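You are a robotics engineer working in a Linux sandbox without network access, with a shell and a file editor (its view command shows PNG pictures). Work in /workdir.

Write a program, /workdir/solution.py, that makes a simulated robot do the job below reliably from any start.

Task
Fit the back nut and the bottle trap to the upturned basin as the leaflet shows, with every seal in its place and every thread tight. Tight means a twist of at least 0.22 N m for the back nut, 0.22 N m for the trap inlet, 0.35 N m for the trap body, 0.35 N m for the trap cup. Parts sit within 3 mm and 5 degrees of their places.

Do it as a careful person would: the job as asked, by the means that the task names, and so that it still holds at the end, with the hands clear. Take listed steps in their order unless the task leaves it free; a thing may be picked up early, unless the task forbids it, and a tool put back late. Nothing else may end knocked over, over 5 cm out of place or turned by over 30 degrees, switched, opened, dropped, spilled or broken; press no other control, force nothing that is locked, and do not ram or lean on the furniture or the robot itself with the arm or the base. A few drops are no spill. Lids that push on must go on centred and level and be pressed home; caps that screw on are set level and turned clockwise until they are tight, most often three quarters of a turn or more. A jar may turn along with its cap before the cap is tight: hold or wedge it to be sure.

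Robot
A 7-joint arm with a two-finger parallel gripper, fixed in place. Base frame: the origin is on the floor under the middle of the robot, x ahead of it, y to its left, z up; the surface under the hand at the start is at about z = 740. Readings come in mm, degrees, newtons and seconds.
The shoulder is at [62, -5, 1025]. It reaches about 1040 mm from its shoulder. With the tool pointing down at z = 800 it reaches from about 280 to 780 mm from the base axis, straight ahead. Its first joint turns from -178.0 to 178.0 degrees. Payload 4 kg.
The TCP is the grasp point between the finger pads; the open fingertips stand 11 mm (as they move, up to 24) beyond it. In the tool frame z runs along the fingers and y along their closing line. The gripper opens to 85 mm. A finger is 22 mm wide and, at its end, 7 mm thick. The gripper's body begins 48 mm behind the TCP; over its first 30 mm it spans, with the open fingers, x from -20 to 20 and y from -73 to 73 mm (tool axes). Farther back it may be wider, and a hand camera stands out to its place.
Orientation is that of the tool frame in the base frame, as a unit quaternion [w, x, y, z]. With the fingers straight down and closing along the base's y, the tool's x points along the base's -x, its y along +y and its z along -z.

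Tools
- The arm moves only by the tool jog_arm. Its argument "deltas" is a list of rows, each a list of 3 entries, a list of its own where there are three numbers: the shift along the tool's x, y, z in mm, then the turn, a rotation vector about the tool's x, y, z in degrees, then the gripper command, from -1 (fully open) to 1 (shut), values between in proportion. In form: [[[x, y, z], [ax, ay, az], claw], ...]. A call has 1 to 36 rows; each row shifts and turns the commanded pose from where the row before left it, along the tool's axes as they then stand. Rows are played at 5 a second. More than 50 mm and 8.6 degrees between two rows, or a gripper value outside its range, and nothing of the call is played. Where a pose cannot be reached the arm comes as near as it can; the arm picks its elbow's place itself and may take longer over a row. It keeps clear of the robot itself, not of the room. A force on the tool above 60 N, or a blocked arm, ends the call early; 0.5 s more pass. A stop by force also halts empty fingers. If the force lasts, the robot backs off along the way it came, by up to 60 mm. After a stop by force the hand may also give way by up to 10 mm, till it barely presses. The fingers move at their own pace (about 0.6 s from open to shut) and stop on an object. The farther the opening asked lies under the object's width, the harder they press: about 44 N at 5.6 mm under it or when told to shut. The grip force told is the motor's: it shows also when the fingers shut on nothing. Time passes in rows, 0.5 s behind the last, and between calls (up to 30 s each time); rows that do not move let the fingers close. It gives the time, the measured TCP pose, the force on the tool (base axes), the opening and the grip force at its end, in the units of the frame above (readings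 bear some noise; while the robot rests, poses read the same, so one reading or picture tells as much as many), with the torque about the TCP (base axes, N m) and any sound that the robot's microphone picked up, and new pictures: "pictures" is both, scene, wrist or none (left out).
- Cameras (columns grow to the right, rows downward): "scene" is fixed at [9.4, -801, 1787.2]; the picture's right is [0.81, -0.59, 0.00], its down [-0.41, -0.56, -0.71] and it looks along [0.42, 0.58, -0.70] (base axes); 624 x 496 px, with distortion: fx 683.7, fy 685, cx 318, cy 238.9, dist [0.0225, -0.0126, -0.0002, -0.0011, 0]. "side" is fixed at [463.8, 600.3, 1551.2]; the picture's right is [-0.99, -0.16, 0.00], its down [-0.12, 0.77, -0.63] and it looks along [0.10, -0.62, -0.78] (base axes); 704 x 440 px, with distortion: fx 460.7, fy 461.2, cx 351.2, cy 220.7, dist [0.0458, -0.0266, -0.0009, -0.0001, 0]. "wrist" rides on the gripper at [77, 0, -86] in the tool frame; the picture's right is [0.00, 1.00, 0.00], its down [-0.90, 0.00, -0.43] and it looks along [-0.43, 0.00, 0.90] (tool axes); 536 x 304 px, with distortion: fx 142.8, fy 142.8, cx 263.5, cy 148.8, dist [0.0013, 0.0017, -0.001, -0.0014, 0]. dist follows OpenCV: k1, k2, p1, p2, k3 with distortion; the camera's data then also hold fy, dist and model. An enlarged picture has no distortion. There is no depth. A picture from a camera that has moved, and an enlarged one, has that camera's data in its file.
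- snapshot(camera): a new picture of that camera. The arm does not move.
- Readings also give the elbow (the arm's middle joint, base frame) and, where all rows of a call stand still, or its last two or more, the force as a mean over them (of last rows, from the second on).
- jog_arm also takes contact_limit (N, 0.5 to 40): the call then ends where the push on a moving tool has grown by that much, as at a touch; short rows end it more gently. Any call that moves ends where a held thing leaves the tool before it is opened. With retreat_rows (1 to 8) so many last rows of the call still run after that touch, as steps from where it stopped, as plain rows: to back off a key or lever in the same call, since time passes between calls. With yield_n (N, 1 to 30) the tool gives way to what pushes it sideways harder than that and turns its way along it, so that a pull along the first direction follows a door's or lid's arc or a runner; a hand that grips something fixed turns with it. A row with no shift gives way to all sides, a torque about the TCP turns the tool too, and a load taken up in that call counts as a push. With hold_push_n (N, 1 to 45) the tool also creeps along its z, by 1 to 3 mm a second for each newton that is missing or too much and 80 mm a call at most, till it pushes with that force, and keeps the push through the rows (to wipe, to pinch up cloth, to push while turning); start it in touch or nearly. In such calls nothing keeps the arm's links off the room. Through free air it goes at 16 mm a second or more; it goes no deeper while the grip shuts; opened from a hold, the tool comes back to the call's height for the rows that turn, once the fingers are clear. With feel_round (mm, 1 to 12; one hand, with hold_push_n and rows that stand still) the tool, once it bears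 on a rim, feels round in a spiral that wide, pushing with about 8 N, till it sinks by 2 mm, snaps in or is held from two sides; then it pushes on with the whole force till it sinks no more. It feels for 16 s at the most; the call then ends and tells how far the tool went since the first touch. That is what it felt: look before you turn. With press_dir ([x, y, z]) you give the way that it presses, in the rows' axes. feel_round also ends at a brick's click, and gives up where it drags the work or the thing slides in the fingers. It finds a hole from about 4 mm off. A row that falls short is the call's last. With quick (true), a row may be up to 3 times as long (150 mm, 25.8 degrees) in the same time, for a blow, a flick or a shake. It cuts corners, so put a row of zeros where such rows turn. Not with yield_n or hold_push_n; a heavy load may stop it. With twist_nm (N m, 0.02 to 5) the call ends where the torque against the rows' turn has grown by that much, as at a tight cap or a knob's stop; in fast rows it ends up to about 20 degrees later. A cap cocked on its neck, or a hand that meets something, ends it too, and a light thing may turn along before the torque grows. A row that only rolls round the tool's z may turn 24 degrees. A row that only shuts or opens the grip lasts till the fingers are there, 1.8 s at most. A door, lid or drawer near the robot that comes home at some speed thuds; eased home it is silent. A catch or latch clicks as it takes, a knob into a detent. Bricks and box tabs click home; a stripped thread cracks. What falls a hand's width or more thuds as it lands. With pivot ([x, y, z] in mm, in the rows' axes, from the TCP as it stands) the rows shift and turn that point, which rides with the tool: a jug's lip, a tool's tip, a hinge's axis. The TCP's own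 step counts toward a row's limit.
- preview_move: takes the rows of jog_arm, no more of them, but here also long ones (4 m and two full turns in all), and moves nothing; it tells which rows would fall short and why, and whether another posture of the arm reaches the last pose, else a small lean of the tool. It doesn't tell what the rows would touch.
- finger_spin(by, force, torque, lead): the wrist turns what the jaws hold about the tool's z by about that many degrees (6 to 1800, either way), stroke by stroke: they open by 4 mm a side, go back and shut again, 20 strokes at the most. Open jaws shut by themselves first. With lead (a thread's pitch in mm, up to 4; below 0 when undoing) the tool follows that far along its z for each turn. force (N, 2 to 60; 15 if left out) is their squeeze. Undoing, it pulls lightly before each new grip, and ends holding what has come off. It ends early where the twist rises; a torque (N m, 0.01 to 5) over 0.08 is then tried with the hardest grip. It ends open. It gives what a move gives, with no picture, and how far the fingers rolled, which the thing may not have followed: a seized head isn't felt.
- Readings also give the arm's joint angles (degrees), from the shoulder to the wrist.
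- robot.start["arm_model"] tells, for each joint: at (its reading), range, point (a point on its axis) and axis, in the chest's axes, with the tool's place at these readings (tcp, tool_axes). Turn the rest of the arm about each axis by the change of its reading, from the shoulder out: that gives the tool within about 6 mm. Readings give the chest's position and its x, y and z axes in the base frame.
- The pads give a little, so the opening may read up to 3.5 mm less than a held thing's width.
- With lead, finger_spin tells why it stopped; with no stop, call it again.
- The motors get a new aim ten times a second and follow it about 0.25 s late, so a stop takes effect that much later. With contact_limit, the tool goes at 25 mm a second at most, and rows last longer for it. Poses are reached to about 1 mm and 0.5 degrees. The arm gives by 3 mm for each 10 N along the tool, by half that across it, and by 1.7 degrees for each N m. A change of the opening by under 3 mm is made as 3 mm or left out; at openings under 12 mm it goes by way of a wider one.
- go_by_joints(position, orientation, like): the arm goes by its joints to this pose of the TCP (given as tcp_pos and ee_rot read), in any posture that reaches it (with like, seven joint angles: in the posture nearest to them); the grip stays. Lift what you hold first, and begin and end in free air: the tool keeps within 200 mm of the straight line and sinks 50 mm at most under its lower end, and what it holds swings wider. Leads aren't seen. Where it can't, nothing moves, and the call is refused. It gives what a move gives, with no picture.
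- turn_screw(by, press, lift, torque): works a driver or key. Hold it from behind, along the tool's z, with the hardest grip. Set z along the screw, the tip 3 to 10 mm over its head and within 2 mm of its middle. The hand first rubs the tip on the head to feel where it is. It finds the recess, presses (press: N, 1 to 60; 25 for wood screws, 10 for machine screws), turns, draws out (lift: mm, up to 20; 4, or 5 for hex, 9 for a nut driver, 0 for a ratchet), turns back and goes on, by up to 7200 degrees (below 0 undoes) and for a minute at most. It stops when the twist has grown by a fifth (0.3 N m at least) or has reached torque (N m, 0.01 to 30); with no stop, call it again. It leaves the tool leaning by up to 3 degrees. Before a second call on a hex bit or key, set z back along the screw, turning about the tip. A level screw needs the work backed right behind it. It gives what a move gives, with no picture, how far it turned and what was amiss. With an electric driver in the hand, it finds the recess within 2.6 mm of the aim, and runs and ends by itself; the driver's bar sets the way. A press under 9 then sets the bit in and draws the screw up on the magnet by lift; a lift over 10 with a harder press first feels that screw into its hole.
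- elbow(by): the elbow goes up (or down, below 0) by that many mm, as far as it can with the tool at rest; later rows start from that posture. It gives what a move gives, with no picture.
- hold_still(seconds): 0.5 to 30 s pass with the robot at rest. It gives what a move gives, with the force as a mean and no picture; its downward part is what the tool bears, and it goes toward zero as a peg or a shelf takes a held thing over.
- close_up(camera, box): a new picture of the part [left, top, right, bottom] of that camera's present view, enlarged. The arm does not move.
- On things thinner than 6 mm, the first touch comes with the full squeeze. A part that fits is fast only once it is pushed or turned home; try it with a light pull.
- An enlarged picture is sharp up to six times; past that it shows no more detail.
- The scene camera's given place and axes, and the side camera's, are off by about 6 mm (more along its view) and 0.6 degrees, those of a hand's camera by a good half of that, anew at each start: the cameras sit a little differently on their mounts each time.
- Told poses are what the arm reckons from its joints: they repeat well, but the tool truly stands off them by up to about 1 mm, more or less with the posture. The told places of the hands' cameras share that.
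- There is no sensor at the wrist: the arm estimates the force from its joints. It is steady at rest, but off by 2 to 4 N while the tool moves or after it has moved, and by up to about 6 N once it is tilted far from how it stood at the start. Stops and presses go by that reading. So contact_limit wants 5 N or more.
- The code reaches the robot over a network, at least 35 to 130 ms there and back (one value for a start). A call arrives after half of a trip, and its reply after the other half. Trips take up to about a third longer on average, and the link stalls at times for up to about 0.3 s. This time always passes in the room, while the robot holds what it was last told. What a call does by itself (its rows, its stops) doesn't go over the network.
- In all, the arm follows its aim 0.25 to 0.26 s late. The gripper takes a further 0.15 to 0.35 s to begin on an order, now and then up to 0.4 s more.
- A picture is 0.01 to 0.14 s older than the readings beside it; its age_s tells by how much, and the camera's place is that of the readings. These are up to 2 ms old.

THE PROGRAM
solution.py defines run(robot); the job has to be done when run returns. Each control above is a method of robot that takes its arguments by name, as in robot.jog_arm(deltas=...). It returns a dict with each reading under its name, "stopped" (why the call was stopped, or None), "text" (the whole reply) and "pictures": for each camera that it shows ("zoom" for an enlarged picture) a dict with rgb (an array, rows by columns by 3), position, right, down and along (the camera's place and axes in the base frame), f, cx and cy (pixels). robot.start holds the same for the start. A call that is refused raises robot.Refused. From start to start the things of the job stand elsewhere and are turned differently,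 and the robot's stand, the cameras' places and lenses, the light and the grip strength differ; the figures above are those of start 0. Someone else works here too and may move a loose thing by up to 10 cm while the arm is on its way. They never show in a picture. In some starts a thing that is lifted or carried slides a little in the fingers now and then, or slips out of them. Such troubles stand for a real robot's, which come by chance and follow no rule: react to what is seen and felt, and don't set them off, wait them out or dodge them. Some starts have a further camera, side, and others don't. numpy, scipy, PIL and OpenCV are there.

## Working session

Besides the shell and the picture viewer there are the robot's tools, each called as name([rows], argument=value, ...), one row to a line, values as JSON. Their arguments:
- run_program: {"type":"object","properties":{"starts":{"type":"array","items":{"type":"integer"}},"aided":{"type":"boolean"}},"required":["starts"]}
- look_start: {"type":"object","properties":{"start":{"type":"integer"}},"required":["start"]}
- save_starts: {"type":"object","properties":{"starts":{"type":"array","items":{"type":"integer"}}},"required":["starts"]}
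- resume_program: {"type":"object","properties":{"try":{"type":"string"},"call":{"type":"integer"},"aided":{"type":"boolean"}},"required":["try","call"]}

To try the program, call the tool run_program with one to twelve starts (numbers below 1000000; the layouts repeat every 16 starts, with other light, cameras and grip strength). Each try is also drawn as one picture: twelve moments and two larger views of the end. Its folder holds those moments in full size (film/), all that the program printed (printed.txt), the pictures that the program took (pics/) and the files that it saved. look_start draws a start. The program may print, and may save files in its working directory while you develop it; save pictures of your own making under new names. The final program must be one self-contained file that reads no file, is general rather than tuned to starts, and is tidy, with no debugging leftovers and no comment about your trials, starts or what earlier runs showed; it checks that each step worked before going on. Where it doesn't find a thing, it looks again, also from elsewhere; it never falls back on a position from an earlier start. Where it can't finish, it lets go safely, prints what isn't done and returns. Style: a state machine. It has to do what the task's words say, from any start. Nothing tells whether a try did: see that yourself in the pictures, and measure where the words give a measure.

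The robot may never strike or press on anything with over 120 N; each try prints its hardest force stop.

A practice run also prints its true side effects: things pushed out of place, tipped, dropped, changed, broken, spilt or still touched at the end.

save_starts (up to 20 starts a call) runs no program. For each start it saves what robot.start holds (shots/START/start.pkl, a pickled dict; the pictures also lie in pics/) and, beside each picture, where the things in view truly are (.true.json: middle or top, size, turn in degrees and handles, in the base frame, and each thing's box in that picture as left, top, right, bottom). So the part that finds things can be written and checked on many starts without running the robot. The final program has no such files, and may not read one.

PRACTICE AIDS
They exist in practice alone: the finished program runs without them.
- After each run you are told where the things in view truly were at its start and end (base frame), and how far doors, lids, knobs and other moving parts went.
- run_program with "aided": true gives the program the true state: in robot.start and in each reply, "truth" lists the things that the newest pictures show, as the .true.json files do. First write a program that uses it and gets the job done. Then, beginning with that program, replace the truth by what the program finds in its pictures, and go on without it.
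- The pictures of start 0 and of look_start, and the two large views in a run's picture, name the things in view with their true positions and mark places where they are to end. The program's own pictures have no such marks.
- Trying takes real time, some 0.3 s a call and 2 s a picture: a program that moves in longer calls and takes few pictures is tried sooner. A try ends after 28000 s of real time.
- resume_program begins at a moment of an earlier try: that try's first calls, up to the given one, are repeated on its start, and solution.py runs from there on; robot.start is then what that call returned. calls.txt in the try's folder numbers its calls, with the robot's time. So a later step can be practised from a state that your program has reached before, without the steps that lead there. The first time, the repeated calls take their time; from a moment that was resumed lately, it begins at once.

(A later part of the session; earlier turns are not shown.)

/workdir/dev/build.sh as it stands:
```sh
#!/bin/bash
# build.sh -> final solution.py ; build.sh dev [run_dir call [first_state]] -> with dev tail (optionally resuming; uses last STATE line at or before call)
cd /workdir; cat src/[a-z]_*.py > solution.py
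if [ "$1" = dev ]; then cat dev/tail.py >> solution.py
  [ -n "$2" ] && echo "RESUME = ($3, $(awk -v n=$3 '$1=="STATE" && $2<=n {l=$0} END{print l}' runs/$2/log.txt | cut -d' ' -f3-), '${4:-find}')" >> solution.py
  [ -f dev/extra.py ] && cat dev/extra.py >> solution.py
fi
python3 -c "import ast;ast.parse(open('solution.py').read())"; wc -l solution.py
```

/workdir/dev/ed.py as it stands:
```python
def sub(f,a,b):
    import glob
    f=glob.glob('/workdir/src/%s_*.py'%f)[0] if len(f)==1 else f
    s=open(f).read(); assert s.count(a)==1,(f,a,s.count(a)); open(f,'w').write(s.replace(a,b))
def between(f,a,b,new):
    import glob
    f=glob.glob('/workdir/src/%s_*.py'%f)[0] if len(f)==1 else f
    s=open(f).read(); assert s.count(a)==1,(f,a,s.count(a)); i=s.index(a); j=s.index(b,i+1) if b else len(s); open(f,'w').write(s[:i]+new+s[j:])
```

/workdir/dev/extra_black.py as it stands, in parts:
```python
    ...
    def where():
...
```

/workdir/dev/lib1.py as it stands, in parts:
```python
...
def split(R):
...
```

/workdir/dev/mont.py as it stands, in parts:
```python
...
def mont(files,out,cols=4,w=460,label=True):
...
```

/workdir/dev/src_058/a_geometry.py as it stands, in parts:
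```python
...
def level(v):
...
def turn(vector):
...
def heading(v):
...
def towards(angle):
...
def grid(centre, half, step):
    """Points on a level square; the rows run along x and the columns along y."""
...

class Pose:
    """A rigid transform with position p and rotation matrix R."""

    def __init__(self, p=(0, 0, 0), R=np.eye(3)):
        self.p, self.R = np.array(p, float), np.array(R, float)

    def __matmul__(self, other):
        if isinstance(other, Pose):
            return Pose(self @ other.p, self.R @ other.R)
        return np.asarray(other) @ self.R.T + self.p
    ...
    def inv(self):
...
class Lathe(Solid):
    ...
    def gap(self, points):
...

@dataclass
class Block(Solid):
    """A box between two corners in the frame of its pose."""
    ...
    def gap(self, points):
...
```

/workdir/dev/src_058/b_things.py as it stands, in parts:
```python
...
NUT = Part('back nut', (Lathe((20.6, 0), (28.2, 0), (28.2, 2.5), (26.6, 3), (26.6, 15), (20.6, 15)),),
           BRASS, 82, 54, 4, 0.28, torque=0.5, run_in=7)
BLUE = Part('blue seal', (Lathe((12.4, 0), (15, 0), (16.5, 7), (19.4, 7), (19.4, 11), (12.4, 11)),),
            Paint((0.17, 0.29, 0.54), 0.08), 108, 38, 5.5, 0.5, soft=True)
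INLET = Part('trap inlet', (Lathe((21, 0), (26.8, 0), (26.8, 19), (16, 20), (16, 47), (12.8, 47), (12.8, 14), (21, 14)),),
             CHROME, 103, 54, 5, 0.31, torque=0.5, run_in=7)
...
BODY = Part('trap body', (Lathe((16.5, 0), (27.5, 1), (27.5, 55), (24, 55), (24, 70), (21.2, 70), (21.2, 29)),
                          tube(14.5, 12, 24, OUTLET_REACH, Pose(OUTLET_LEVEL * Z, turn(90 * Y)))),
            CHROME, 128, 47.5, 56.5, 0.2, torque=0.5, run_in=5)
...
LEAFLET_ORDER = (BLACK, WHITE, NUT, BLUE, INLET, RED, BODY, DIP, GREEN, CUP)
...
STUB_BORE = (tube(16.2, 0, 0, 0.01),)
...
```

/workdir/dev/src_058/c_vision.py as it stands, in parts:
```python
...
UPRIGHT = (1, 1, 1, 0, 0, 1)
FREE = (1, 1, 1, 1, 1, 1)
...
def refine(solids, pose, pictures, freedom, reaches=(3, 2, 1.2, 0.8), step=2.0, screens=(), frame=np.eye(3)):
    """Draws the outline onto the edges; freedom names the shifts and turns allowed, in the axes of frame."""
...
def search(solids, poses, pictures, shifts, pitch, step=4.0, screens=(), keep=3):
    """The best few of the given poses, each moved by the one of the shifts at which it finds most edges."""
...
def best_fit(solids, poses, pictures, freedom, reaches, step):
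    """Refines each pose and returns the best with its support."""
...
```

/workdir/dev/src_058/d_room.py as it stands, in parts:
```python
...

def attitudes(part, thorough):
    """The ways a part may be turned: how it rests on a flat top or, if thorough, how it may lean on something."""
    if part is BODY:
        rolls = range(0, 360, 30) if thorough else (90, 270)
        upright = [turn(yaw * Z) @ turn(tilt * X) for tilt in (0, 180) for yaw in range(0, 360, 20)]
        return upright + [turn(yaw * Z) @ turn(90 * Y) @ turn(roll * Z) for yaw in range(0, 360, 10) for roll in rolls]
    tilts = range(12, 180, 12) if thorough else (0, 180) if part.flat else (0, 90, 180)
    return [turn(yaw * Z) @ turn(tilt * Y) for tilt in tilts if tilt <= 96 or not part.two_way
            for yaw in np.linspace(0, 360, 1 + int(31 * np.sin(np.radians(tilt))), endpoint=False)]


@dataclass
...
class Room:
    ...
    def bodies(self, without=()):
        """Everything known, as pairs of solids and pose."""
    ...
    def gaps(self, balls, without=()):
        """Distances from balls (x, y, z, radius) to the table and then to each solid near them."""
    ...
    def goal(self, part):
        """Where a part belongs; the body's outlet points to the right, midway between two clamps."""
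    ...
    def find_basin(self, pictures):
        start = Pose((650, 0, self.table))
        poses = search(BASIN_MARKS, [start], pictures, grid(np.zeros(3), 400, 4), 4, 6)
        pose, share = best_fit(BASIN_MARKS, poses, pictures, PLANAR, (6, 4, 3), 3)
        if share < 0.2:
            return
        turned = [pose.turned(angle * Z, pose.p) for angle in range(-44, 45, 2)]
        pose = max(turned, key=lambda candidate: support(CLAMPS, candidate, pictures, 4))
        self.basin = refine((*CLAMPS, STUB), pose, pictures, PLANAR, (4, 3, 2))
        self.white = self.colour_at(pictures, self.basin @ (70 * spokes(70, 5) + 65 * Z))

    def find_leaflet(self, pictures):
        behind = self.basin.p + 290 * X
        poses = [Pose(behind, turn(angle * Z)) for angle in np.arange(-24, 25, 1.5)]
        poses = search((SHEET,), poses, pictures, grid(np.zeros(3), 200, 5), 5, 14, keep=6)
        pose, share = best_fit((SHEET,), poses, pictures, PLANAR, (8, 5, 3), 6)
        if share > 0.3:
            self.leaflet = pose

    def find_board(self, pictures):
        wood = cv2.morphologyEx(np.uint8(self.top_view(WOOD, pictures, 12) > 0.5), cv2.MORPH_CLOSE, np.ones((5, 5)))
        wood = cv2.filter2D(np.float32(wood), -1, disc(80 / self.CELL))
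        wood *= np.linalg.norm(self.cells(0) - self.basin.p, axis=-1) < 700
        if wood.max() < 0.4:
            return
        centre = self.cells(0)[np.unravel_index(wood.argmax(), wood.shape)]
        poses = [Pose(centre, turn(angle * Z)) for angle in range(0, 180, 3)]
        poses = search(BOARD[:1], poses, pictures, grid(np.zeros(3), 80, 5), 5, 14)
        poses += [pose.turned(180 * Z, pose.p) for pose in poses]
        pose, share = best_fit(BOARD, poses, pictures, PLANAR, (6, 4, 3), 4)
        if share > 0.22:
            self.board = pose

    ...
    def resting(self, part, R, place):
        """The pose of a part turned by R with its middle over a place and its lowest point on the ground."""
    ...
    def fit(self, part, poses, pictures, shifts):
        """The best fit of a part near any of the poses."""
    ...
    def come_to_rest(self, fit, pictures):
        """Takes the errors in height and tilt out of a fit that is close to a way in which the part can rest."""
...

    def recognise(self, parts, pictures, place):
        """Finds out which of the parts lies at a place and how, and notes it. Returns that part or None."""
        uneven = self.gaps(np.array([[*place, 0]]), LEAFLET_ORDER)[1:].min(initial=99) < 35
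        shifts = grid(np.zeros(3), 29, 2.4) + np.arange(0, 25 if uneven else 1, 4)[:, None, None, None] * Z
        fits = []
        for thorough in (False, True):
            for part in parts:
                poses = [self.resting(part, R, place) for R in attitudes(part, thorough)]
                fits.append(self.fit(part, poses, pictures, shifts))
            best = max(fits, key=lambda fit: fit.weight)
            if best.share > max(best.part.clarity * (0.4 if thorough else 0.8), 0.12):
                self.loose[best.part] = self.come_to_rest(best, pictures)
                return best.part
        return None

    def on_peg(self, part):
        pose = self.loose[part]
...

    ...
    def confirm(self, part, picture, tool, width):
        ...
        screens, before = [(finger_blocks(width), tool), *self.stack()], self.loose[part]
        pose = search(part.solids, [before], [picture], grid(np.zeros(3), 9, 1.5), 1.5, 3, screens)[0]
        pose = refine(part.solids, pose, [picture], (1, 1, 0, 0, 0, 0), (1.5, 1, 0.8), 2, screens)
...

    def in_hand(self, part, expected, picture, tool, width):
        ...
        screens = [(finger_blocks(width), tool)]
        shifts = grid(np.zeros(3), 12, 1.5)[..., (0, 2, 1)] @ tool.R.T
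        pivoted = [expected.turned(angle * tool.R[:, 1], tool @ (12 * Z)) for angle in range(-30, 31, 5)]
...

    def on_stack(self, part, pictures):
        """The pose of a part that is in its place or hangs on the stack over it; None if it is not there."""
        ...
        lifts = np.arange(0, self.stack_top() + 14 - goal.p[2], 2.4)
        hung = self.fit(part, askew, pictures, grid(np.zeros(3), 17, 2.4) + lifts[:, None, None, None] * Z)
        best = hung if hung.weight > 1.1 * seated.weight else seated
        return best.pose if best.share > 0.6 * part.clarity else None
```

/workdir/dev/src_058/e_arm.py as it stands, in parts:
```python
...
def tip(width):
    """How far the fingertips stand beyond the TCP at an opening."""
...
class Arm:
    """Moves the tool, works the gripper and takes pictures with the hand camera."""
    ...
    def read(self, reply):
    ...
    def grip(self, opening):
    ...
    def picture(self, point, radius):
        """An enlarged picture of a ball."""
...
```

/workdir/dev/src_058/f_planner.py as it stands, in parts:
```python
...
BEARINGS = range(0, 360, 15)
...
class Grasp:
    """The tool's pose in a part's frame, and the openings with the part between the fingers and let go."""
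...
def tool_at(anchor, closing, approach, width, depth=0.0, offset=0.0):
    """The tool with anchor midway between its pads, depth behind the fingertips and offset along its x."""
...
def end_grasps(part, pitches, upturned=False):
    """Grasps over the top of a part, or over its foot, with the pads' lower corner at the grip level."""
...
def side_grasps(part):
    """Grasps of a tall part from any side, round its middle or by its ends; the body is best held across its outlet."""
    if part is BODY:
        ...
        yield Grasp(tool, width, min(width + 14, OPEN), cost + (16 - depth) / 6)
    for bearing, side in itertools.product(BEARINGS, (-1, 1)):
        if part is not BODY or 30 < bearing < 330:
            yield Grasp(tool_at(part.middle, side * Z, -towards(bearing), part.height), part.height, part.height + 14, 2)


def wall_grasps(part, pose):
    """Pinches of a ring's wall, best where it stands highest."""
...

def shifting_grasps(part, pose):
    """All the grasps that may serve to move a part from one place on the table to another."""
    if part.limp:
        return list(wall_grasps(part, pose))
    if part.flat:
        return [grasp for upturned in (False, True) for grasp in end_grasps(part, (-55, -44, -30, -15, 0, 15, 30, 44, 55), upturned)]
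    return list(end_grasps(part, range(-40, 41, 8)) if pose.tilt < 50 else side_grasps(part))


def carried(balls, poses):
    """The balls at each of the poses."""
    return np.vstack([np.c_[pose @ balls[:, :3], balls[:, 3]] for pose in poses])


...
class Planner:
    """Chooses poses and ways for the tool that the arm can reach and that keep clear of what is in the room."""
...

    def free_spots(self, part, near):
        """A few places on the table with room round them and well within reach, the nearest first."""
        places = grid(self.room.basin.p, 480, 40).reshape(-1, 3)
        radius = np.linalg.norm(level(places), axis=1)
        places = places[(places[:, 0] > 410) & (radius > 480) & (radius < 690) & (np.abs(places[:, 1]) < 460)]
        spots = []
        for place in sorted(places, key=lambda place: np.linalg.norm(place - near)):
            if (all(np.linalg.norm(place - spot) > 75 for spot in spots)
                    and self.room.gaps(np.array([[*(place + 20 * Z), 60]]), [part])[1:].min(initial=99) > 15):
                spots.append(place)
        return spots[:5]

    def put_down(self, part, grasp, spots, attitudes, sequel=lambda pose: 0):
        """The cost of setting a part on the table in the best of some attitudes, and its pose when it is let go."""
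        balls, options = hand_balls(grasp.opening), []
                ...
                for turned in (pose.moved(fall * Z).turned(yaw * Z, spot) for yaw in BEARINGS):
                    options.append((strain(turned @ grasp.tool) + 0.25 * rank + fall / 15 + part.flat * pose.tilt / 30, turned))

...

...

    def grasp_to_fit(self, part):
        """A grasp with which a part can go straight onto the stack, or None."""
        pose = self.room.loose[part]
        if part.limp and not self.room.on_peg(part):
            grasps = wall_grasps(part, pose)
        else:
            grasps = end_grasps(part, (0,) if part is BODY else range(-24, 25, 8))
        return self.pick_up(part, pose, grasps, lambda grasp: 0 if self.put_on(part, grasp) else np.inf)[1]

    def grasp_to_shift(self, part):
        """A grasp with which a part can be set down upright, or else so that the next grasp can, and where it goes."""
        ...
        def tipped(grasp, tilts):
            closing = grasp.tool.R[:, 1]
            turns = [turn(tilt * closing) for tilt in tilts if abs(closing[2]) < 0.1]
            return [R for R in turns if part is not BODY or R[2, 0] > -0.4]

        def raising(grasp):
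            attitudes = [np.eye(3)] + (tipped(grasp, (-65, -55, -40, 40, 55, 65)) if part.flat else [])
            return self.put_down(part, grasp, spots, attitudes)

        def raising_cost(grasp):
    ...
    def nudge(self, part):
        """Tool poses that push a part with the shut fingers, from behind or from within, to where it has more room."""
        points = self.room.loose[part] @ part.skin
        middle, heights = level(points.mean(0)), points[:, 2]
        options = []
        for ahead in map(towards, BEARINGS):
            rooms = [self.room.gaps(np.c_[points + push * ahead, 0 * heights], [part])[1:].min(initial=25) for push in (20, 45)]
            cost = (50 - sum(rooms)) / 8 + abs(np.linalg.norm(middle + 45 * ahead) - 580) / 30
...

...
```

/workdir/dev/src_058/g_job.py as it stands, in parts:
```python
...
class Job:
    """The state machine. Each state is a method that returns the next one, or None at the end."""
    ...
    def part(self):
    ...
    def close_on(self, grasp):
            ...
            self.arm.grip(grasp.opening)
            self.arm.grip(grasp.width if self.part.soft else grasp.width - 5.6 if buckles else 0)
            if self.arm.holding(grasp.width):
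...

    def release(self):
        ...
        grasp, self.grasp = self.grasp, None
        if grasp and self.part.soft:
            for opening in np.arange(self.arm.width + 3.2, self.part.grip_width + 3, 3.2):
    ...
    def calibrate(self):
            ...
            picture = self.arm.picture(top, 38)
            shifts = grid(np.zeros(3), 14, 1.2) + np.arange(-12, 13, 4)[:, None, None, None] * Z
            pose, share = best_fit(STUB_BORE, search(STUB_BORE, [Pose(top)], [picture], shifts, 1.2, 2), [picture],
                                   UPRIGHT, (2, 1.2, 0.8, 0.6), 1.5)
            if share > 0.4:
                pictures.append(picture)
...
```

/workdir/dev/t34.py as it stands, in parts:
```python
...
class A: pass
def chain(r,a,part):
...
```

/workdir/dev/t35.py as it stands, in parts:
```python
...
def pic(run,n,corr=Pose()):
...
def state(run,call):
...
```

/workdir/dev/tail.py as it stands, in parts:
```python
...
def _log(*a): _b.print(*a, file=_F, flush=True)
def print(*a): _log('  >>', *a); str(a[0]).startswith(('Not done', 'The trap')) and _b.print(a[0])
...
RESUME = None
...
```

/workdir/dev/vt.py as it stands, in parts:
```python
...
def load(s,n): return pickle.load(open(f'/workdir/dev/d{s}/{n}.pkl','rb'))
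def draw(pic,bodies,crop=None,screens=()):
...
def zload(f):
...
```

```bash
cd /workdir && cat > /tmp/e.py <<'EOF'
exec(open('/workdir/dev/ed.py').read())
between('f','    def free_spots(','    def put_down(','''    def free_spots(self, part, near):
        """A few places on the table, best those that are near, well within reach and have room round them."""
        places = grid(self.room.basin.p, 520, 20).reshape(-1, 3)
        room = np.min([gap(*body, places + 20 * Z) for body in self.room.bodies([part])], axis=0)
        lacks = np.maximum([75 - room, np.abs(np.linalg.norm(level(places), axis=1) - 585) - 105,
                            410 - places[:, 0], np.abs(places[:, 1]) - 460], 0)
        costs = np.where(lacks.max(0) < 30, np.linalg.norm(places - near, axis=1) + 20 * lacks.sum(0), np.inf)
        spots = []
        while len(spots) < 5 and costs.min() < np.inf:
            spots.append(places[costs.argmin()])
            costs[np.linalg.norm(places - spots[-1], axis=1) < 75] = np.inf
        return spots

''')
sub('f','''    for bearing, side in itertools.product(BEARINGS, (-1, 1)):
        if part is not BODY or 30 < bearing < 330:
            yield Grasp(tool_at(part.middle, side * Z, -towards(bearing), part.height), part.height, part.height + 14, 2)
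''','''

def face_grasps(part):
    """Grasps by the two ends of a part that lies on its side, or by the faces of a ring that stands on edge."""
    for bearing, side in itertools.product(BEARINGS, (-1, 1)):
        if part is not BODY or 30 < bearing < 330:
            tool = tool_at(part.middle, side * Z, -towards(bearing), part.height)
            yield Grasp(tool, part.height, part.height + 14, 2, pinch=part.flat)
''')
sub('f','"""Grasps of a tall part from any side, round its middle or by its ends; the body is best held across its outlet."""','"""Grasps round the middle of a tall part from any side; the body is best held across its outlet."""')
between('f','def shifting_grasps(','def carried(','''def shifting_grasps(part, pose):
    """All the grasps that may serve to move a part from one place on the table to another."""
    grasps = list(face_grasps(part)) if 50 < pose.tilt < 130 else []
    if part.limp:
        return [*grasps, *wall_grasps(part, pose)]
    if part.flat:
        pitches = (-55, -44, -30, -15, 0, 15, 30, 44, 55)
        return [*grasps, *end_grasps(part, pitches), *end_grasps(part, pitches, upturned=True)]
    return [*grasps, *(end_grasps(part, range(-40, 41, 8)) if pose.tilt < 50 else side_grasps(part))]


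''')
sub('f','''            grasps = end_grasps(part, (0,) if part is BODY else range(-24, 25, 8))''','''            grasps = end_grasps(part, {BODY: (0,), BLUE: (-8, 0, 8)}.get(part, range(-24, 25, 8)))''')
sub('f','''            closing = grasp.tool.R[:, 1]
            turns = [turn(tilt * closing) for tilt in tilts if abs(closing[2]) < 0.1]
''','''            hinge = grasp.tool.R[:, int(abs(grasp.tool.R[2, 1]) < 0.1)]
            turns = [turn(tilt * hinge) for tilt in tilts if abs(hinge[2]) < 0.1]
''')
sub('f','''            attitudes = [np.eye(3)] + (tipped(grasp, (-65, -55, -40, 40, 55, 65)) if part.flat else [])
            return self.put_down(part, grasp, spots, attitudes)
''','''            tilts = (40, 55, 65) if part.flat else (15, 28) if part is INLET else ()
            return self.put_down(part, grasp, spots, [np.eye(3), *tipped(grasp, [*tilts, *np.negative(tilts)])])
''')
sub('f','''fall / 15 + part.flat * pose.tilt / 30, turned''','''fall / 15 + pose.tilt / 30, turned''')
sub('f','''        points = self.room.loose[part] @ part.skin
        middle, heights = level(points.mean(0)), points[:, 2]
        options = []
        for ahead in map(towards, BEARINGS):
''','''        pose = self.room.loose[part]
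        points = pose @ part.skin
        middle, heights = level(points.mean(0)), points[:, 2]
        rolls = 60 < pose.tilt < 125 and part is not BODY
        options = []
        for ahead in map(towards, heading(pose.axis) + np.array([0, 180]) if rolls else BEARINGS):
''')
sub('f','''"""Tool poses that push a part with the shut fingers, from behind or from within, to where it has more room."""''','''"""Tool poses that push a part with the shut fingers to where it has more room, never so that it rolls."""''')
sub('d','''(0, 180) if part.flat else (0, 90, 180)''','''(0, 180) if part.flat else (0, 111 if part is INLET else 90, 180)''')
sub('d','''        best = hung if hung.weight > 1.1 * seated.weight else seated
        return best.pose if best.share > 0.6 * part.clarity else None''','''        best = hung if hung.weight > 1.1 * seated.weight else seated
        return best.pose if best.share > max(part.clarity * (0.45 if best.colour > 0.6 else 0.6), 0.12) else None''')
sub('g','''            self.arm.grip(grasp.width if self.part.soft else grasp.width - 5.6 if buckles else 0)''','''            self.arm.grip(grasp.width - 3 * grasp.pinch if self.part.soft else grasp.width - 5.6 if buckles else 0)''')
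sub('g','''        if grasp and self.part.soft:''','''        if grasp and self.part.soft and not grasp.pinch:''')
EOF
python3 /tmp/e.py && cat > dev/t36.py <<'EOF'
exec(open('/workdir/dev/t34.py').read().split("if __name__")[0])
exec(open('/workdir/dev/t35.py').read().split("if __name__")[0].split('\n',1)[1])
for f in ('057_start36/z041','057_start42/z046','057_start44/z059'):
    d,r,P=zload('/workdir/runs/%s_rec_inlet.pkl'%f); a=A(); a.pose=d['tool']; pl=Planner(r,a); q=r.loose[INLET]
    print(f,np.round(pl.free_spots(INLET,q.p))[:,:2].tolist(),chain(r,a,INLET))
R,c=state('059_start105',235); R.fitted={p:R.goal(p) for p in LEAFLET_ORDER[:3]}; R.loose.pop(NUT)
print('lean',chain(R,a,BLUE))
R.loose[BLUE]=R.on_stack(BLUE,[pic('058_start105',n,c) for n in (302,305,307)])
g,to=Planner(R,a).grasp_to_shift(BLUE); print(g,(R.loose[BLUE]@g.tool).tilt,to.p,to.tilt,(to@g.tool).tilt)
EOF
python3 dev/t36.py
```

```text
057_start36/z041 [[477.0, 30.0], [417.0, 350.0], [497.0, 370.0], [577.0, 350.0], [417.0, -230.0]] t28 fit 1s
057_start42/z046 [[499.0, -340.0], [519.0, -420.0], [439.0, -400.0], [419.0, -320.0], [419.0, -240.0]] t28 fit 1s
057_start44/z059 [[417.0, -458.0], [497.0, -458.0], [417.0, -378.0], [497.0, -378.0], [417.0, -298.0]] t28 fit 1s
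lean fit 0s
Grasp(tool=<__main__.Pose object at 0x7f2875133410>, width=np.float64(11.0), opening=np.float64(25.0), cost=2, pinch=np.True_) 173.55797828476437 [518.95 -55.32 754.71] 65.00000005343493 154.99999975425763
```

```bash
cd /workdir && cat > dev/extra.py <<'EOF'
RESUME[1]['fitted']=3; RESUME[1]['loose'].pop('back nut',None); RESUME[1]['loose'].pop('blue seal',None)
_fin=Job.check
def _c(self):
    r=_fin(self)
    return None if self.part is INLET or self.tries>7 else r
_c.__name__='check'; Job.check=_c
def _T(A,tag):
    A.picture(A.pose@(30*Z),60); t=_S[0].truth[BLUE.name]; _log('   T',tag,A.pose.inv@np.array(t['centre'],float),t['centre'],t['tilt'],'w%.1f tip%.1f'%(A.width,tip(A.width)),A.pose.p)
_g=Arm.grip
def _gg(A,o):
    _g(A,o)
    if o<26: _T(A,'grip %.1f'%o)
Arm.grip=_gg
_f=Arm.feel
def _ff(A,*a):
    r=_f(A,*a); _T(A,'feel'); return r
Arm.feel=_ff
EOF
dev/build.sh dev 059_start105 235 check
```

```text
1813 solution.py
```

resume_program(try="058_start105", call=273, aided=true)

```text
start 105: the program ran to its end; ended at 890 s after 119 calls; force stops 0; side effects: none; picture: runs/062_start105/film.png
truly, at the start (base frame, mm): thick black washer middle [496.0, 117.0, 764.0], turned -83.0 degrees; white washer middle [573.0, 227.0, 762.0], turned -83.0 degrees; blue seal middle [566.0, 75.0, 752.0], turned 24.0 degrees; red seal middle [484.0, 216.0, 762.0], turned -83.0 degrees; dip tube middle [699.0, -351.0, 770.0], turned -171.0 degrees; green seal middle [674.0, 139.0, 762.0], turned -83.0 degrees; back nut middle [714.0, 221.0, 757.0], turned 29.0 degrees; trap inlet middle [650.0, -280.0, 763.0], turned -140.0 degrees; trap body middle [496.0, -181.0, 767.0], turned 11.0 degrees; trap cup middle [641.0,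 -467.0, 764.0], turned -142.0 degrees
truly, at the end (base frame, mm): thick black washer middle [718.0, -99.0, 814.0], turned -113.0 degrees; white washer middle [718.0, -100.0, 820.0], turned -113.0 degrees; blue seal middle [718.0, -99.0, 853.0], turned -119.0 degrees; red seal middle [484.0, 216.0, 762.0], turned -83.0 degrees; dip tube middle [699.0, -351.0, 770.0], turned -171.0 degrees; green seal middle [674.0, 139.0, 762.0], turned -83.0 degrees; back nut middle [718.0, -100.0, 829.0], turned 15.0 degrees; trap inlet middle [650.0, -280.0, 763.0], turned -140.0 degrees; trap body middle [496.0, -181.0, 767.0], turned 11.0 degrees; trap cup middle [641.0, -467.0, 764.0], turned -142.0 degrees; seal board middle [579.0, 178.0, 751.0], turned -83.0 degrees; leaflet middle [969.0, -119.0, 873.0], turned -94.0 degrees
calls 353 clock 890 cpu 54
```

```bash
cd /workdir && dev/lg $(ls runs | tail -1)
```

```text
#235 t713 CHECK blue w85.0 tries0 g0
    z001 on_stack [ 8.6 -2.  15.7] 0.31 err[-0.   0.2 -0.3] tilt92/92
#241 t721 PICK blue w85.0 tries1 g0
    grasp None 
    grasp pitch 90 open 25 lean 5 -> [517.7 -65.1 754.7] tilt 65 lean 25
   T grip 25.0 [ 78.2 132.7  67.8] [721.0, -101.0, 864.0] 92 w24.8 tip24.3 [ 566.8 -102.6  931.4]
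    z002 confirm True [-0.1 -0.   0. ] 0.42 err[-0.1  0.2 -0.3] tilt92/92
    feel left [-0.6  0.  -0. ]
   T feel [-0.2 -0.5 24.4] [721.0, -101.0, 864.0] 92 w24.8 tip24.3 [ 720.1 -102.4  888.3]
   T grip 25.0 [-0.2 -0.5 24.4] [721.0, -101.0, 864.0] 92 w24.8 tip24.3 [ 720.1 -102.4  888.3]
   T grip 8.0 [-0.2 -0.6 24.8] [721.0, -101.0, 864.0] 91 w10.8 tip24.7 [ 720.2 -102.5  888.7]
#254 t747 SET_DOWN blue w10.8 tries1 g7
    feel left [-0.4 -0.3 -6.2]
   T feel [-0.   0.1 27.1] [518.0, -59.0, 757.0] 64 w10.8 tip24.7 [518.1 -70.3 781.6]
   T grip 25.0 [-1.1  3.6 27.8] [517.0, -62.0, 755.0] 52 w24.8 tip24.3 [518.2 -70.4 781.7]
#263 t758 FIND blue w24.8 tries2 g0
    z003 recognise blue [517.  -75.2 740.1] 0.51 err[ 0.  -0.2  0.6] tilt0/0
#270 t767 PICK blue w85.0 tries2 g0
    grasp pitch 0 open 54 lean 0 
    z004 confirm True [-0.2  0.2  0. ] 0.47 err[-0.1  0.1  0.6] tilt0/0
    feel left [-0.6 -0.1  0.1]
   T feel [ 0.   0.5 24.9] [517.0, -75.0, 745.0] 0 w53.9 tip20.5 [517.5 -74.8 769.9]
   T grip 23.0 [-0.2  0.5 26.3] [517.0, -75.0, 745.0] 0 w24.5 tip24.3 [517.5 -75.  771.3]
#280 t778 CARRY blue w24.5 tries2 g3
     ! jog_arm  ['heard: thud', 'stopped in row 6: the held thing left the tool; the commanded pose is now the measured one']
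  >> blue seal: carry: stopped in row 6: the held thing left the tool; the commanded pose is now the measured one
#281 t779 RECOVER blue w23.1 tries3 g0
#281 t779 LET_GO blue w23.1 tries3 g0
#288 t788 CHECK blue w53.9 tries3 g0
    z005 on_stack None -1.00 err[129.7 -69.1 105.6] tilt0/9
#295 t796 SURVEY blue w85.0 tries3 g0
#305 t822 SEARCH blue w85.0 tries3 g0
    z006 board [577.8 176.4 740.1]
    z007 recognise blue [587.9 -32.3 742.2] 0.53 err[-0.8 -0.9 -0.4] tilt8/9
#311 t838 FIND blue w85.0 tries3 g0
    z008 recognise blue [587.8 -32.3 742.2] 0.49 err[-0.9 -1.  -0.4] tilt8/9
#317 t846 PICK blue w85.0 tries3 g0
    grasp pitch 8 open 54 lean 4 
    z009 confirm True [-0.   0.1  0. ] 0.48 err[-0.9 -0.8 -0.4] tilt8/9
    feel left [ 0.5  0.3 -0. ]
   T feel [ 6.4 -1.  24.8] [588.0, -31.0, 748.0] 9 w53.9 tip20.5 [582.1 -30.3 772.9]
   T grip 23.0 [ 5.2  0.5 26.3] [588.0, -32.0, 747.0] 9 w24.5 tip24.3 [583.3 -29.7 773.3]
#328 t860 CARRY blue w24.5 tries3 g3
    z010 in_hand [-0.6 -0.  -0. ] [-0. -0.  0.] 0.38 err[-0.1 -0.   0.4] tilt0/2 exp err[0.2 0.5 0.3] tilt0/2
#333 t866 PLACE blue w24.5 tries3 g0
    feel left [-0.  -0.4 -4.2]
   T feel [ 5.1 -0.1 25.9] [718.0, -99.0, 854.0] 2 w24.8 tip24.3 [ 717.3 -100.4  880.4]
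#346 t881 CHECK blue w53.9 tries3 g0
    z011 on_stack [-0.2  0.4  0.3] 0.59 err[-0.5 -0.7  0.9] tilt0/0
```

```bash
cd /workdir && cat dev/t32.py; dev/lg 057_start34 | grep -n -A40 "DROP" | tail -90 | cut -c1-130 | grep -v "^--" | tail -60
```

```text
exec(open('/workdir/dev/vt.py').read())
# failed recognitions where the sought part truly was near the place
for f in sorted(glob.glob('/workdir/runs/%s*/z*rec_*.pkl'%sys.argv[1])):
    d,r,pics=zload(f)
    if d['part'] is not None: continue
    P=PART[d['parts'][0]]; t=d['truth'].get(tname(P))
    if t is None: continue
    e=np.linalg.norm((np.array(t['centre'])-d['place'])[:2])
    print(f[14:-4].replace('052_start',''),d['place'][:2].round(),'true',t['centre'],t['tilt'],'<<<<' if e<45 else '') if e<150 else 0
158-#464 t1135 FIND body w85.1 tries0 g0
159-    z054 recognise body [ 598.7 -368.4  767.6] 0.26 err[1.  0.4 0.6] tilt90/90 yaw-171/-171
160-#470 t1148 PICK body w85.1 tries0 g0
161-    grasp None 
162-    grasp pitch 94 open 85 lean 5 -> [ 606.2 -347.4  767.6] tilt 90 lean 5
163-    z055 confirm True [-0.5  0.7 -0. ] 0.17 err[0.5 1.1 0.6] tilt90/90 yaw-171/-171
164-    feel left [0.5 0.7 1.5]
165-#476 t1191 SET_DOWN body w76.9 tries0 g22
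166-    feel left [-0.1 -0.7 -3. ]
167-#483 t1204 FIND body w85.1 tries1 g0
168-    z056 recognise body [ 607.4 -346.5  767.6] 0.22 err[1.2 0.7 0.6] tilt90/90 yaw-51/-51
169-#489 t1211 PICK body w85.1 tries1 g0
170-    grasp None 
171-    grasp pitch 45 open 85 lean 45 -> [ 579.  -329.4  740.1] tilt 0 lean 45
172-     ! elbow  ['out of reach, approached as far as the arm can: row 1']
173-    z057 confirm True [-0.   0.1  0. ] 0.32 err[1.2 0.9 0.6] tilt90/90 yaw-51/-51
174-    feel left [-0.9 -0.5  0.4]
175-#495 t1247 SET_DOWN body w77.2 tries1 g22
176-    feel left [ 0.2 -0.7 -2.3]
183:  >> : : DROP at [ 595.  -224.3  939.3]
184-  >> trap body: carry: dropped
185-#520 t1310 RECOVER body w0.0 tries3 g17
186-#520 t1310 LET_GO body w0.0 tries3 g17
187-#522 t1313 FIND body w64.0 tries3 g0
188-    z060 recognise - [ 594.9 -224.4  775.1] None None
189-#529 t1321 SURVEY body w84.8 tries3 g0
190-#539 t1365 SEARCH body w84.8 tries3 g0
191-    z061 board [524.7 194.5 740.1]
192-    z062 recognise - [ 550.  -244.   768.1] None None
193-    z063 recognise tube [ 536.7 -187.3  746. ] 0.48 err[1.2 0.7 0.4] tilt24/24
194-    z064 recognise - [594.   64.  793.8] None None
195-    z065 recognise - [770.  600.  768.1] None None
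196-    z066 recognise - [ 430.  -684.   768.1] None None
197-#569 t1539 CHECK body w84.8 tries5 g0
198-    z067 on_stack None -1.00 err[ 65.  163.3 115.1] tilt0/29 yaw-90/151
199-#575 t1579 SURVEY body w84.8 tries5 g0
200-#585 t1616 SEARCH body w84.8 tries5 g0
201-    z068 board [525.3 193.  740.1]
202-    z069 recognise - [ 566.  -232.   768.1] None None
203-    z070 recognise - [514.  612.  768.1] None None
204-    z071 recognise - [ 370.  -712.   768.1] None None
205-    z072 recognise - [390.  604.  768.1] None None
206-     ! elbow  ['out of reach, approached as far as the arm can: row 1']
207-    z073 recognise - [290.  604.  768.1] None None
208-#616 t1798 CHECK body w84.8 tries7 g0
209-    z074 on_stack None -1.00 err[ 65.  163.3 115.1] tilt0/29 yaw-90/151
210-#622 t1837 SURVEY body w84.8 tries7 g0
211-#636 t1880 SEARCH body w84.8 tries7 g0
212-    joints [-25.  30.  55.  71. -25.  90. -72.] off [ 30.   6.  55.   1. -25.   5.  20.]
213-    z075 board [525.5 192.7 740.1]
214-    z076 recognise - [ 566.  -232.   768.1] None None
215-    z077 recognise - [302.  612.  768.1] None None
216-    z078 recognise - [394.  592.  768.1] None None
217-    z079 recognise - [178.  240.  768.1] None None
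218-    z080 recognise - [514.  700.  768.1] None None
219-#667 t2065 CHECK body w84.8 tries9 g0
220-    z081 on_stack None -1.00 err[ 65.  163.3 115.1] tilt0/29 yaw-90/151
221-#673 t2106 SURVEY body w84.8 tries9 g0
222-#683 t2152 SEARCH body w84.8 tries9 g0
223-    z082 board [524.7 194.5 740.1]
```

```bash
cd /workdir && cat > dev/t37.py <<'EOF'
exec(open('/workdir/dev/vt.py').read())
ims=[]
for z in ('z060','z062','z069'):
    d,r,P=zload(glob.glob('/workdir/runs/057_start34/%s*.pkl'%z)[0]); t=d['truth']['trap body']; place=d['place']
    print(z,place,t['centre'],t['tilt'],t['yaw'],'uneven',r.gaps(np.array([[*place,0]]),LEAFLET_ORDER)[1:].min(initial=99))
    shifts = grid(np.zeros(3), 29, 2.4) + np.arange(0, 25, 4)[:, None, None, None] * Z
    t0=time.time(); f=r.fit(BODY,[r.resting(BODY,R,place) for R in attitudes(BODY,True)],P,shifts); print(f.pose@BODY.middle,f.pose.tilt,f.share,f.colour,time.time()-t0)
    ims+=[draw(p,[(BODY.solids,f.pose)]) for p in P]
mont(ims,'/workdir/pics/v.png',3,400)
EOF
python3 dev/t37.py
```

```text
z060 [ 594.89 -224.39  775.1 ] [554.0, -224.0, 788.0] 29 151.0 uneven 99.0
[ 567.99 -239.29  774.58] 1.5683536802660607 0.09510602 0.91727006 88.17990255355835
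z062 [ 550.  -244.   768.1] [554.0, -224.0, 788.0] 29 151.0 uneven 99.0
[ 569.37 -237.    779.6 ] 3.9016013448471245 0.10620247 0.92910033 87.35733151435852
z069 [ 566.  -232.   768.1] [554.0, -224.0, 788.0] 29 151.0 uneven 99.0
[ 567.59 -237.66  778.54] 1.6822666616866706 0.087033674 0.9076825 65.57227849960327
```

View /workdir/pics/v.png

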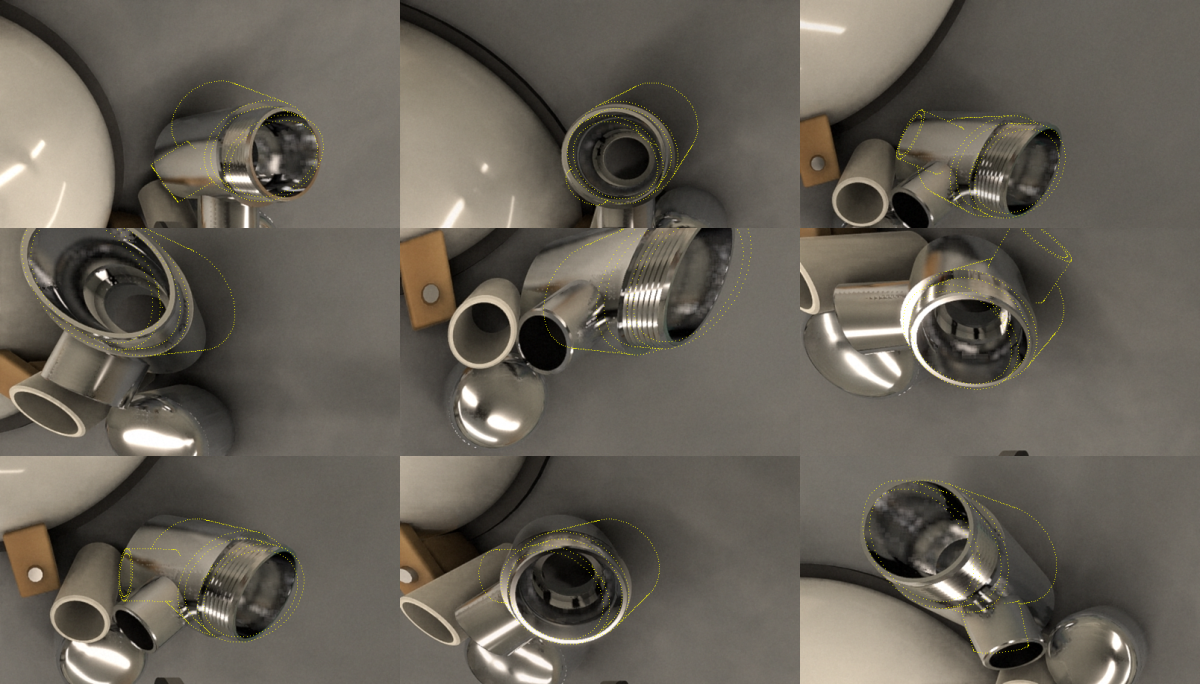

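```bash
cd /workdir && cat > /tmp/e.py <<'EOF'
exec(open('/workdir/dev/ed.py').read())
between('d','def attitudes(','@dataclass\nclass Fit','''def attitudes(part, thorough):
    """The ways a part may be turned: how it rests on a flat top or, if thorough, how it may lean on something."""
    if part is BODY and not thorough:
        return [turn(yaw * Z) @ turn(tilt * X) @ turn(roll * Z) for tilt, roll, step in
                ((0, 0, 20), (180, 0, 20), (90, 0, 10), (90, 180, 10)) for yaw in range(0, 360, step)]
    tilts = range(12, 180, 12) if thorough else (0, 180) if part.flat else (0, 111 if part is INLET else 90, 180)
    return [turn(yaw * Z) @ turn(tilt * X) for tilt in tilts if tilt <= 96 or not part.two_way
            for yaw in np.linspace(0, 360, 1 + int(31 * np.sin(np.radians(tilt))), endpoint=False)]


''')
between('d','    def recognise(','    def on_peg(','''    def fit_anywhere(self, part, pictures, place, thorough):
        """The best fit of a part that rests round about a place, on the ground or on whatever else is near."""
        poses = [self.resting(part, R, place) for R in attitudes(part, thorough)]
        uneven = self.gaps(np.array([[*place, 10 * thorough]]), [part] if thorough else LEAFLET_ORDER)[1:].min(initial=99) < 35
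        shifts = box(29, 2.4, np.arange(0, 25 if uneven else 1, 4))
        if part is BODY and thorough:
            barrels = search(part.solids[:1], poses, pictures, shifts, 2.4, keep=4)
            barrels = [refine(part.solids[:1], pose, pictures, FREE, (2.5, 1.5), 3) for pose in barrels]
            poses, shifts = [pose @ Pose(R=turn(roll * Z)) for pose in barrels for roll in range(0, 360, 10)], np.zeros(3)
        return self.fit(part, poses, pictures, shifts)

    def recognise(self, parts, pictures, place):
        """Finds out which of the parts lies at a place and how, and notes it. Returns that part or None."""
        fits = []
        for thorough in (False, True):
            fits += [self.fit_anywhere(part, pictures, place, thorough) for part in parts]
            best = max(fits, key=lambda fit: fit.weight)
            if best.share > max(best.part.clarity * (0.4 if thorough else 0.8), 0.12):
                self.loose[best.part] = self.come_to_rest(best, pictures)
                return best.part
        return None

''')
sub('a','''class Pose:
''','''def box(half, step, heights=(0,)):
    """Shifts to the points of a level square round the origin, at each of some heights."""
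    return grid(np.zeros(3), half, step) + np.reshape(heights, (-1, 1, 1, 1)) * Z


class Pose:
''')
sub('d','grid(np.zeros(3), 400, 4)','box(400, 4)')
sub('d','grid(np.zeros(3), 200, 5)','box(200, 5)')
sub('d','grid(np.zeros(3), 80, 5)','box(80, 5)')
sub('d','grid(np.zeros(3), 9, 1.5)','box(9, 1.5)')
sub('d','grid(np.zeros(3), 12, 1.5)','box(12, 1.5)')
sub('d','grid(np.zeros(3), 17, 2.4) + lifts[:, None, None, None] * Z','box(17, 2.4, lifts)')
sub('g','''            shifts = grid(np.zeros(3), 14, 1.2) + np.arange(-12, 13, 4)[:, None, None, None] * Z
            pose, share = best_fit(STUB_BORE, search(STUB_BORE, [Pose(top)], [picture], shifts, 1.2, 2), [picture],
                                   UPRIGHT, (2, 1.2, 0.8, 0.6), 1.5)
''','''            poses = search(STUB_BORE, [Pose(top)], [picture], box(14, 1.2, range(-12, 13, 4)), 1.2, 2)
            pose, share = best_fit(STUB_BORE, poses, [picture], UPRIGHT, (2, 1.2, 0.8, 0.6), 1.5)
''')
EOF
python3 /tmp/e.py; cat > dev/t37.py <<'EOF'
exec(open('/workdir/dev/t34.py').read().split("if __name__")[0])
ims=[]
for z in ('z060','z062','z069','z054','z056'):
    d,r,P=zload(glob.glob('/workdir/runs/057_start34/%s*.pkl'%z)[0]); t=d['truth']['trap body']; place=d['place']; r.loose.pop(BODY,None)
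    print(z,place,t['centre'],t['tilt'],t['yaw'])
    for th in (False,True):
        t0=time.time(); f=r.fit_anywhere(BODY,P,place,th); print(f.pose@(BODY.middle+11.3*X),f.pose.tilt,f.share,f.colour,time.time()-t0)
    if z>'z059':
        ims+=[draw(p,[(BODY.solids,f.pose)]) for p in P]
        r.loose[BODY]=f.pose; a=A(); a.pose=d['tool']; print(chain(r,a,BODY))
mont(ims,'/workdir/pics/v.png',3,400)
EOF
python3 dev/t37.py
```

```text
z060 [ 594.89 -224.39  775.1 ] [554.0, -224.0, 788.0] 29 151.0
[ 566.13 -228.15  774.43] 1.5683536802660607 0.09510602 0.91727006 13.493498802185059
[ 555.21 -223.8   787.45] 28.69918606389921 0.29782543 0.91933686 37.02035713195801
t0 fit 0s
z062 [ 550.  -244.   768.1] [554.0, -224.0, 788.0] 29 151.0
[ 571.81 -227.79  776.23] 1.1479971595406318 0.09736782 0.9296347 9.756978511810303
[ 555.28 -223.75  787.48] 28.6598457786842 0.30342323 0.9309673 38.9185266494751
t0 fit 0s
z069 [ 566.  -232.   768.1] [554.0, -224.0, 788.0] 29 151.0
[ 564.26 -228.41  774.59] 1.028173916452008 0.084445685 0.9006234 13.798675060272217
[ 555.38 -223.5   787.58] 28.61896429342038 0.31893766 0.90862745 33.56203269958496
t0 fit 0s
z054 [ 593.11 -333.61  767.56] [581.0, -336.0, 767.0] 90 -171.0
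[ 581.99 -335.7   767.56] 90.63204343943183 0.2675608 0.95028317 9.825715065002441
[ 581.94 -335.71  767.48] 90.79857208070146 0.27142859 0.9505944 16.841674327850342
z056 [ 578.99 -369.44  767.58] [586.0, -378.0, 767.0] 90 -51.0
[ 587.19 -377.28  767.68] 90.6999255449154 0.22455429 0.94024605 13.428174257278442
[ 587.39 -377.04  767.46] 91.22646796890824 0.22406642 0.9401166 21.794142961502075
```

```bash
cd /workdir && ls pics | head -40 | tr '\n' ' '; cat dev/turns.py; grep -h "on_stack.*yaw" runs/04[13]_*/log.txt runs/052_*/log.txt | sed 's/.*yaw//' | tr '\n' ' '; python3 -c "
import json;print(json.dumps(json.load(open('shots/0/pics/000_scene.true.json')))[:1500])"
```

```text
a.png b.png leaf.png m0.png m1.png m2.png m3.png v.png v1.png v2.png import pickle,glob,sys
for pat in sys.argv[1:]:
 for run in sorted(glob.glob('/workdir/runs/%s*'%pat)):
  o=''
  for k,n,base in (('nut','back nut',1080),('inlet','trap inlet',1080),('body','trap body',900),('cup','trap cup',900)):
    h=sorted(glob.glob(run+'/z*hand_%s.pkl'%k)); c=sorted(glob.glob(run+'/z*chk_%s.pkl'%k))
    if h and c:
        a=pickle.load(open(h[-1],'rb'))['truth'][n]['yaw']; b=pickle.load(open(c[-1],'rb'))['truth'][n]['yaw']
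        o+=' %s %+d'%(k,(a-b-base+180)%360-180)
        if k=='cup': o+=' final body yaw %d'%pickle.load(open(c[-1],'rb'))['truth']['trap body']['yaw']
  print(run.split('/')[-1],o)
-86/-87 -94/-95 -80/-81 -90/-92 -94/-95 -73/-75 -84/-85 -85/-87 -85/-86 -84/-85 -85/-87 -87/-89 -82/-83 -90/-88 -84/-85 {"time_s": 0.0, "things": [{"name": "thick black washer", "centre": [571.0, 219.0, 764.0], "size": [55.0, 55.0, 8.0], "yaw": -92.0, "tilt": 0, "foot_top_z": [760.0, 768.0], "box": [243, 194, 268, 213]}, {"name": "white washer", "centre": [664.0, 316.0, 762.0], "size": [55.0, 55.0, 4.0], "yaw": -92.0, "tilt": 0, "foot_top_z": [760.0, 764.0], "box": [256, 159, 279, 175]}, {"name": "blue seal", "centre": [475.0, 61.0, 745.0], "size": [38.0, 38.0, 11.0], "yaw": 49.0, "tilt": 0, "foot_top_z": [740.0, 751.0], "box": [248, 260, 267, 275]}, {"name": "red seal", "centre": [574.0, 319.0, 762.0], "size": [43.0, 43.0, 5.0], "yaw": -92.0, "tilt": 0, "foot_top_z": [760.0, 765.0], "box": [225, 173, 244, 187]}, {"name": "dip tube", "centre": [512.0, -140.0, 770.0], "size": [31.0, 31.0, 60.0], "yaw": 90.0, "tilt": 0, "foot_top_z": [740.0, 800.0], "box": [320, 298, 338, 330]}, {"name": "green seal", "centre": [751.0, 213.0, 762.0], "size": [57.0, 57.0, 4.0], "yaw": -92.0, "tilt": 0, "foot_top_z": [760.0, 764.0], "box": [310, 167, 335, 185]}, {"name": "back nut", "centre": [623.0, 139.0, 747.0], "size": [55.0, 55.0, 15.0], "yaw": 149.0, "tilt": 0, "foot_top_z": [740.0, 755.0], "box": [282, 209, 308, 231]}, {"name": "trap inlet", "centre": [668.0, -427.0, 763.0], "size": [52.0, 52.0, 47.0], "yaw": -65.0, "tilt": 0, "foot_top_z": [740.0, 787.0], "box": [479, 365, 512, 400]}, {"name": "trap body", "centre": [571.0, -342.0, 767.0], "size": [77.0, 54.0, 70.0], "yaw": 109.0, "tilt": 90, "foot_top_z":
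```

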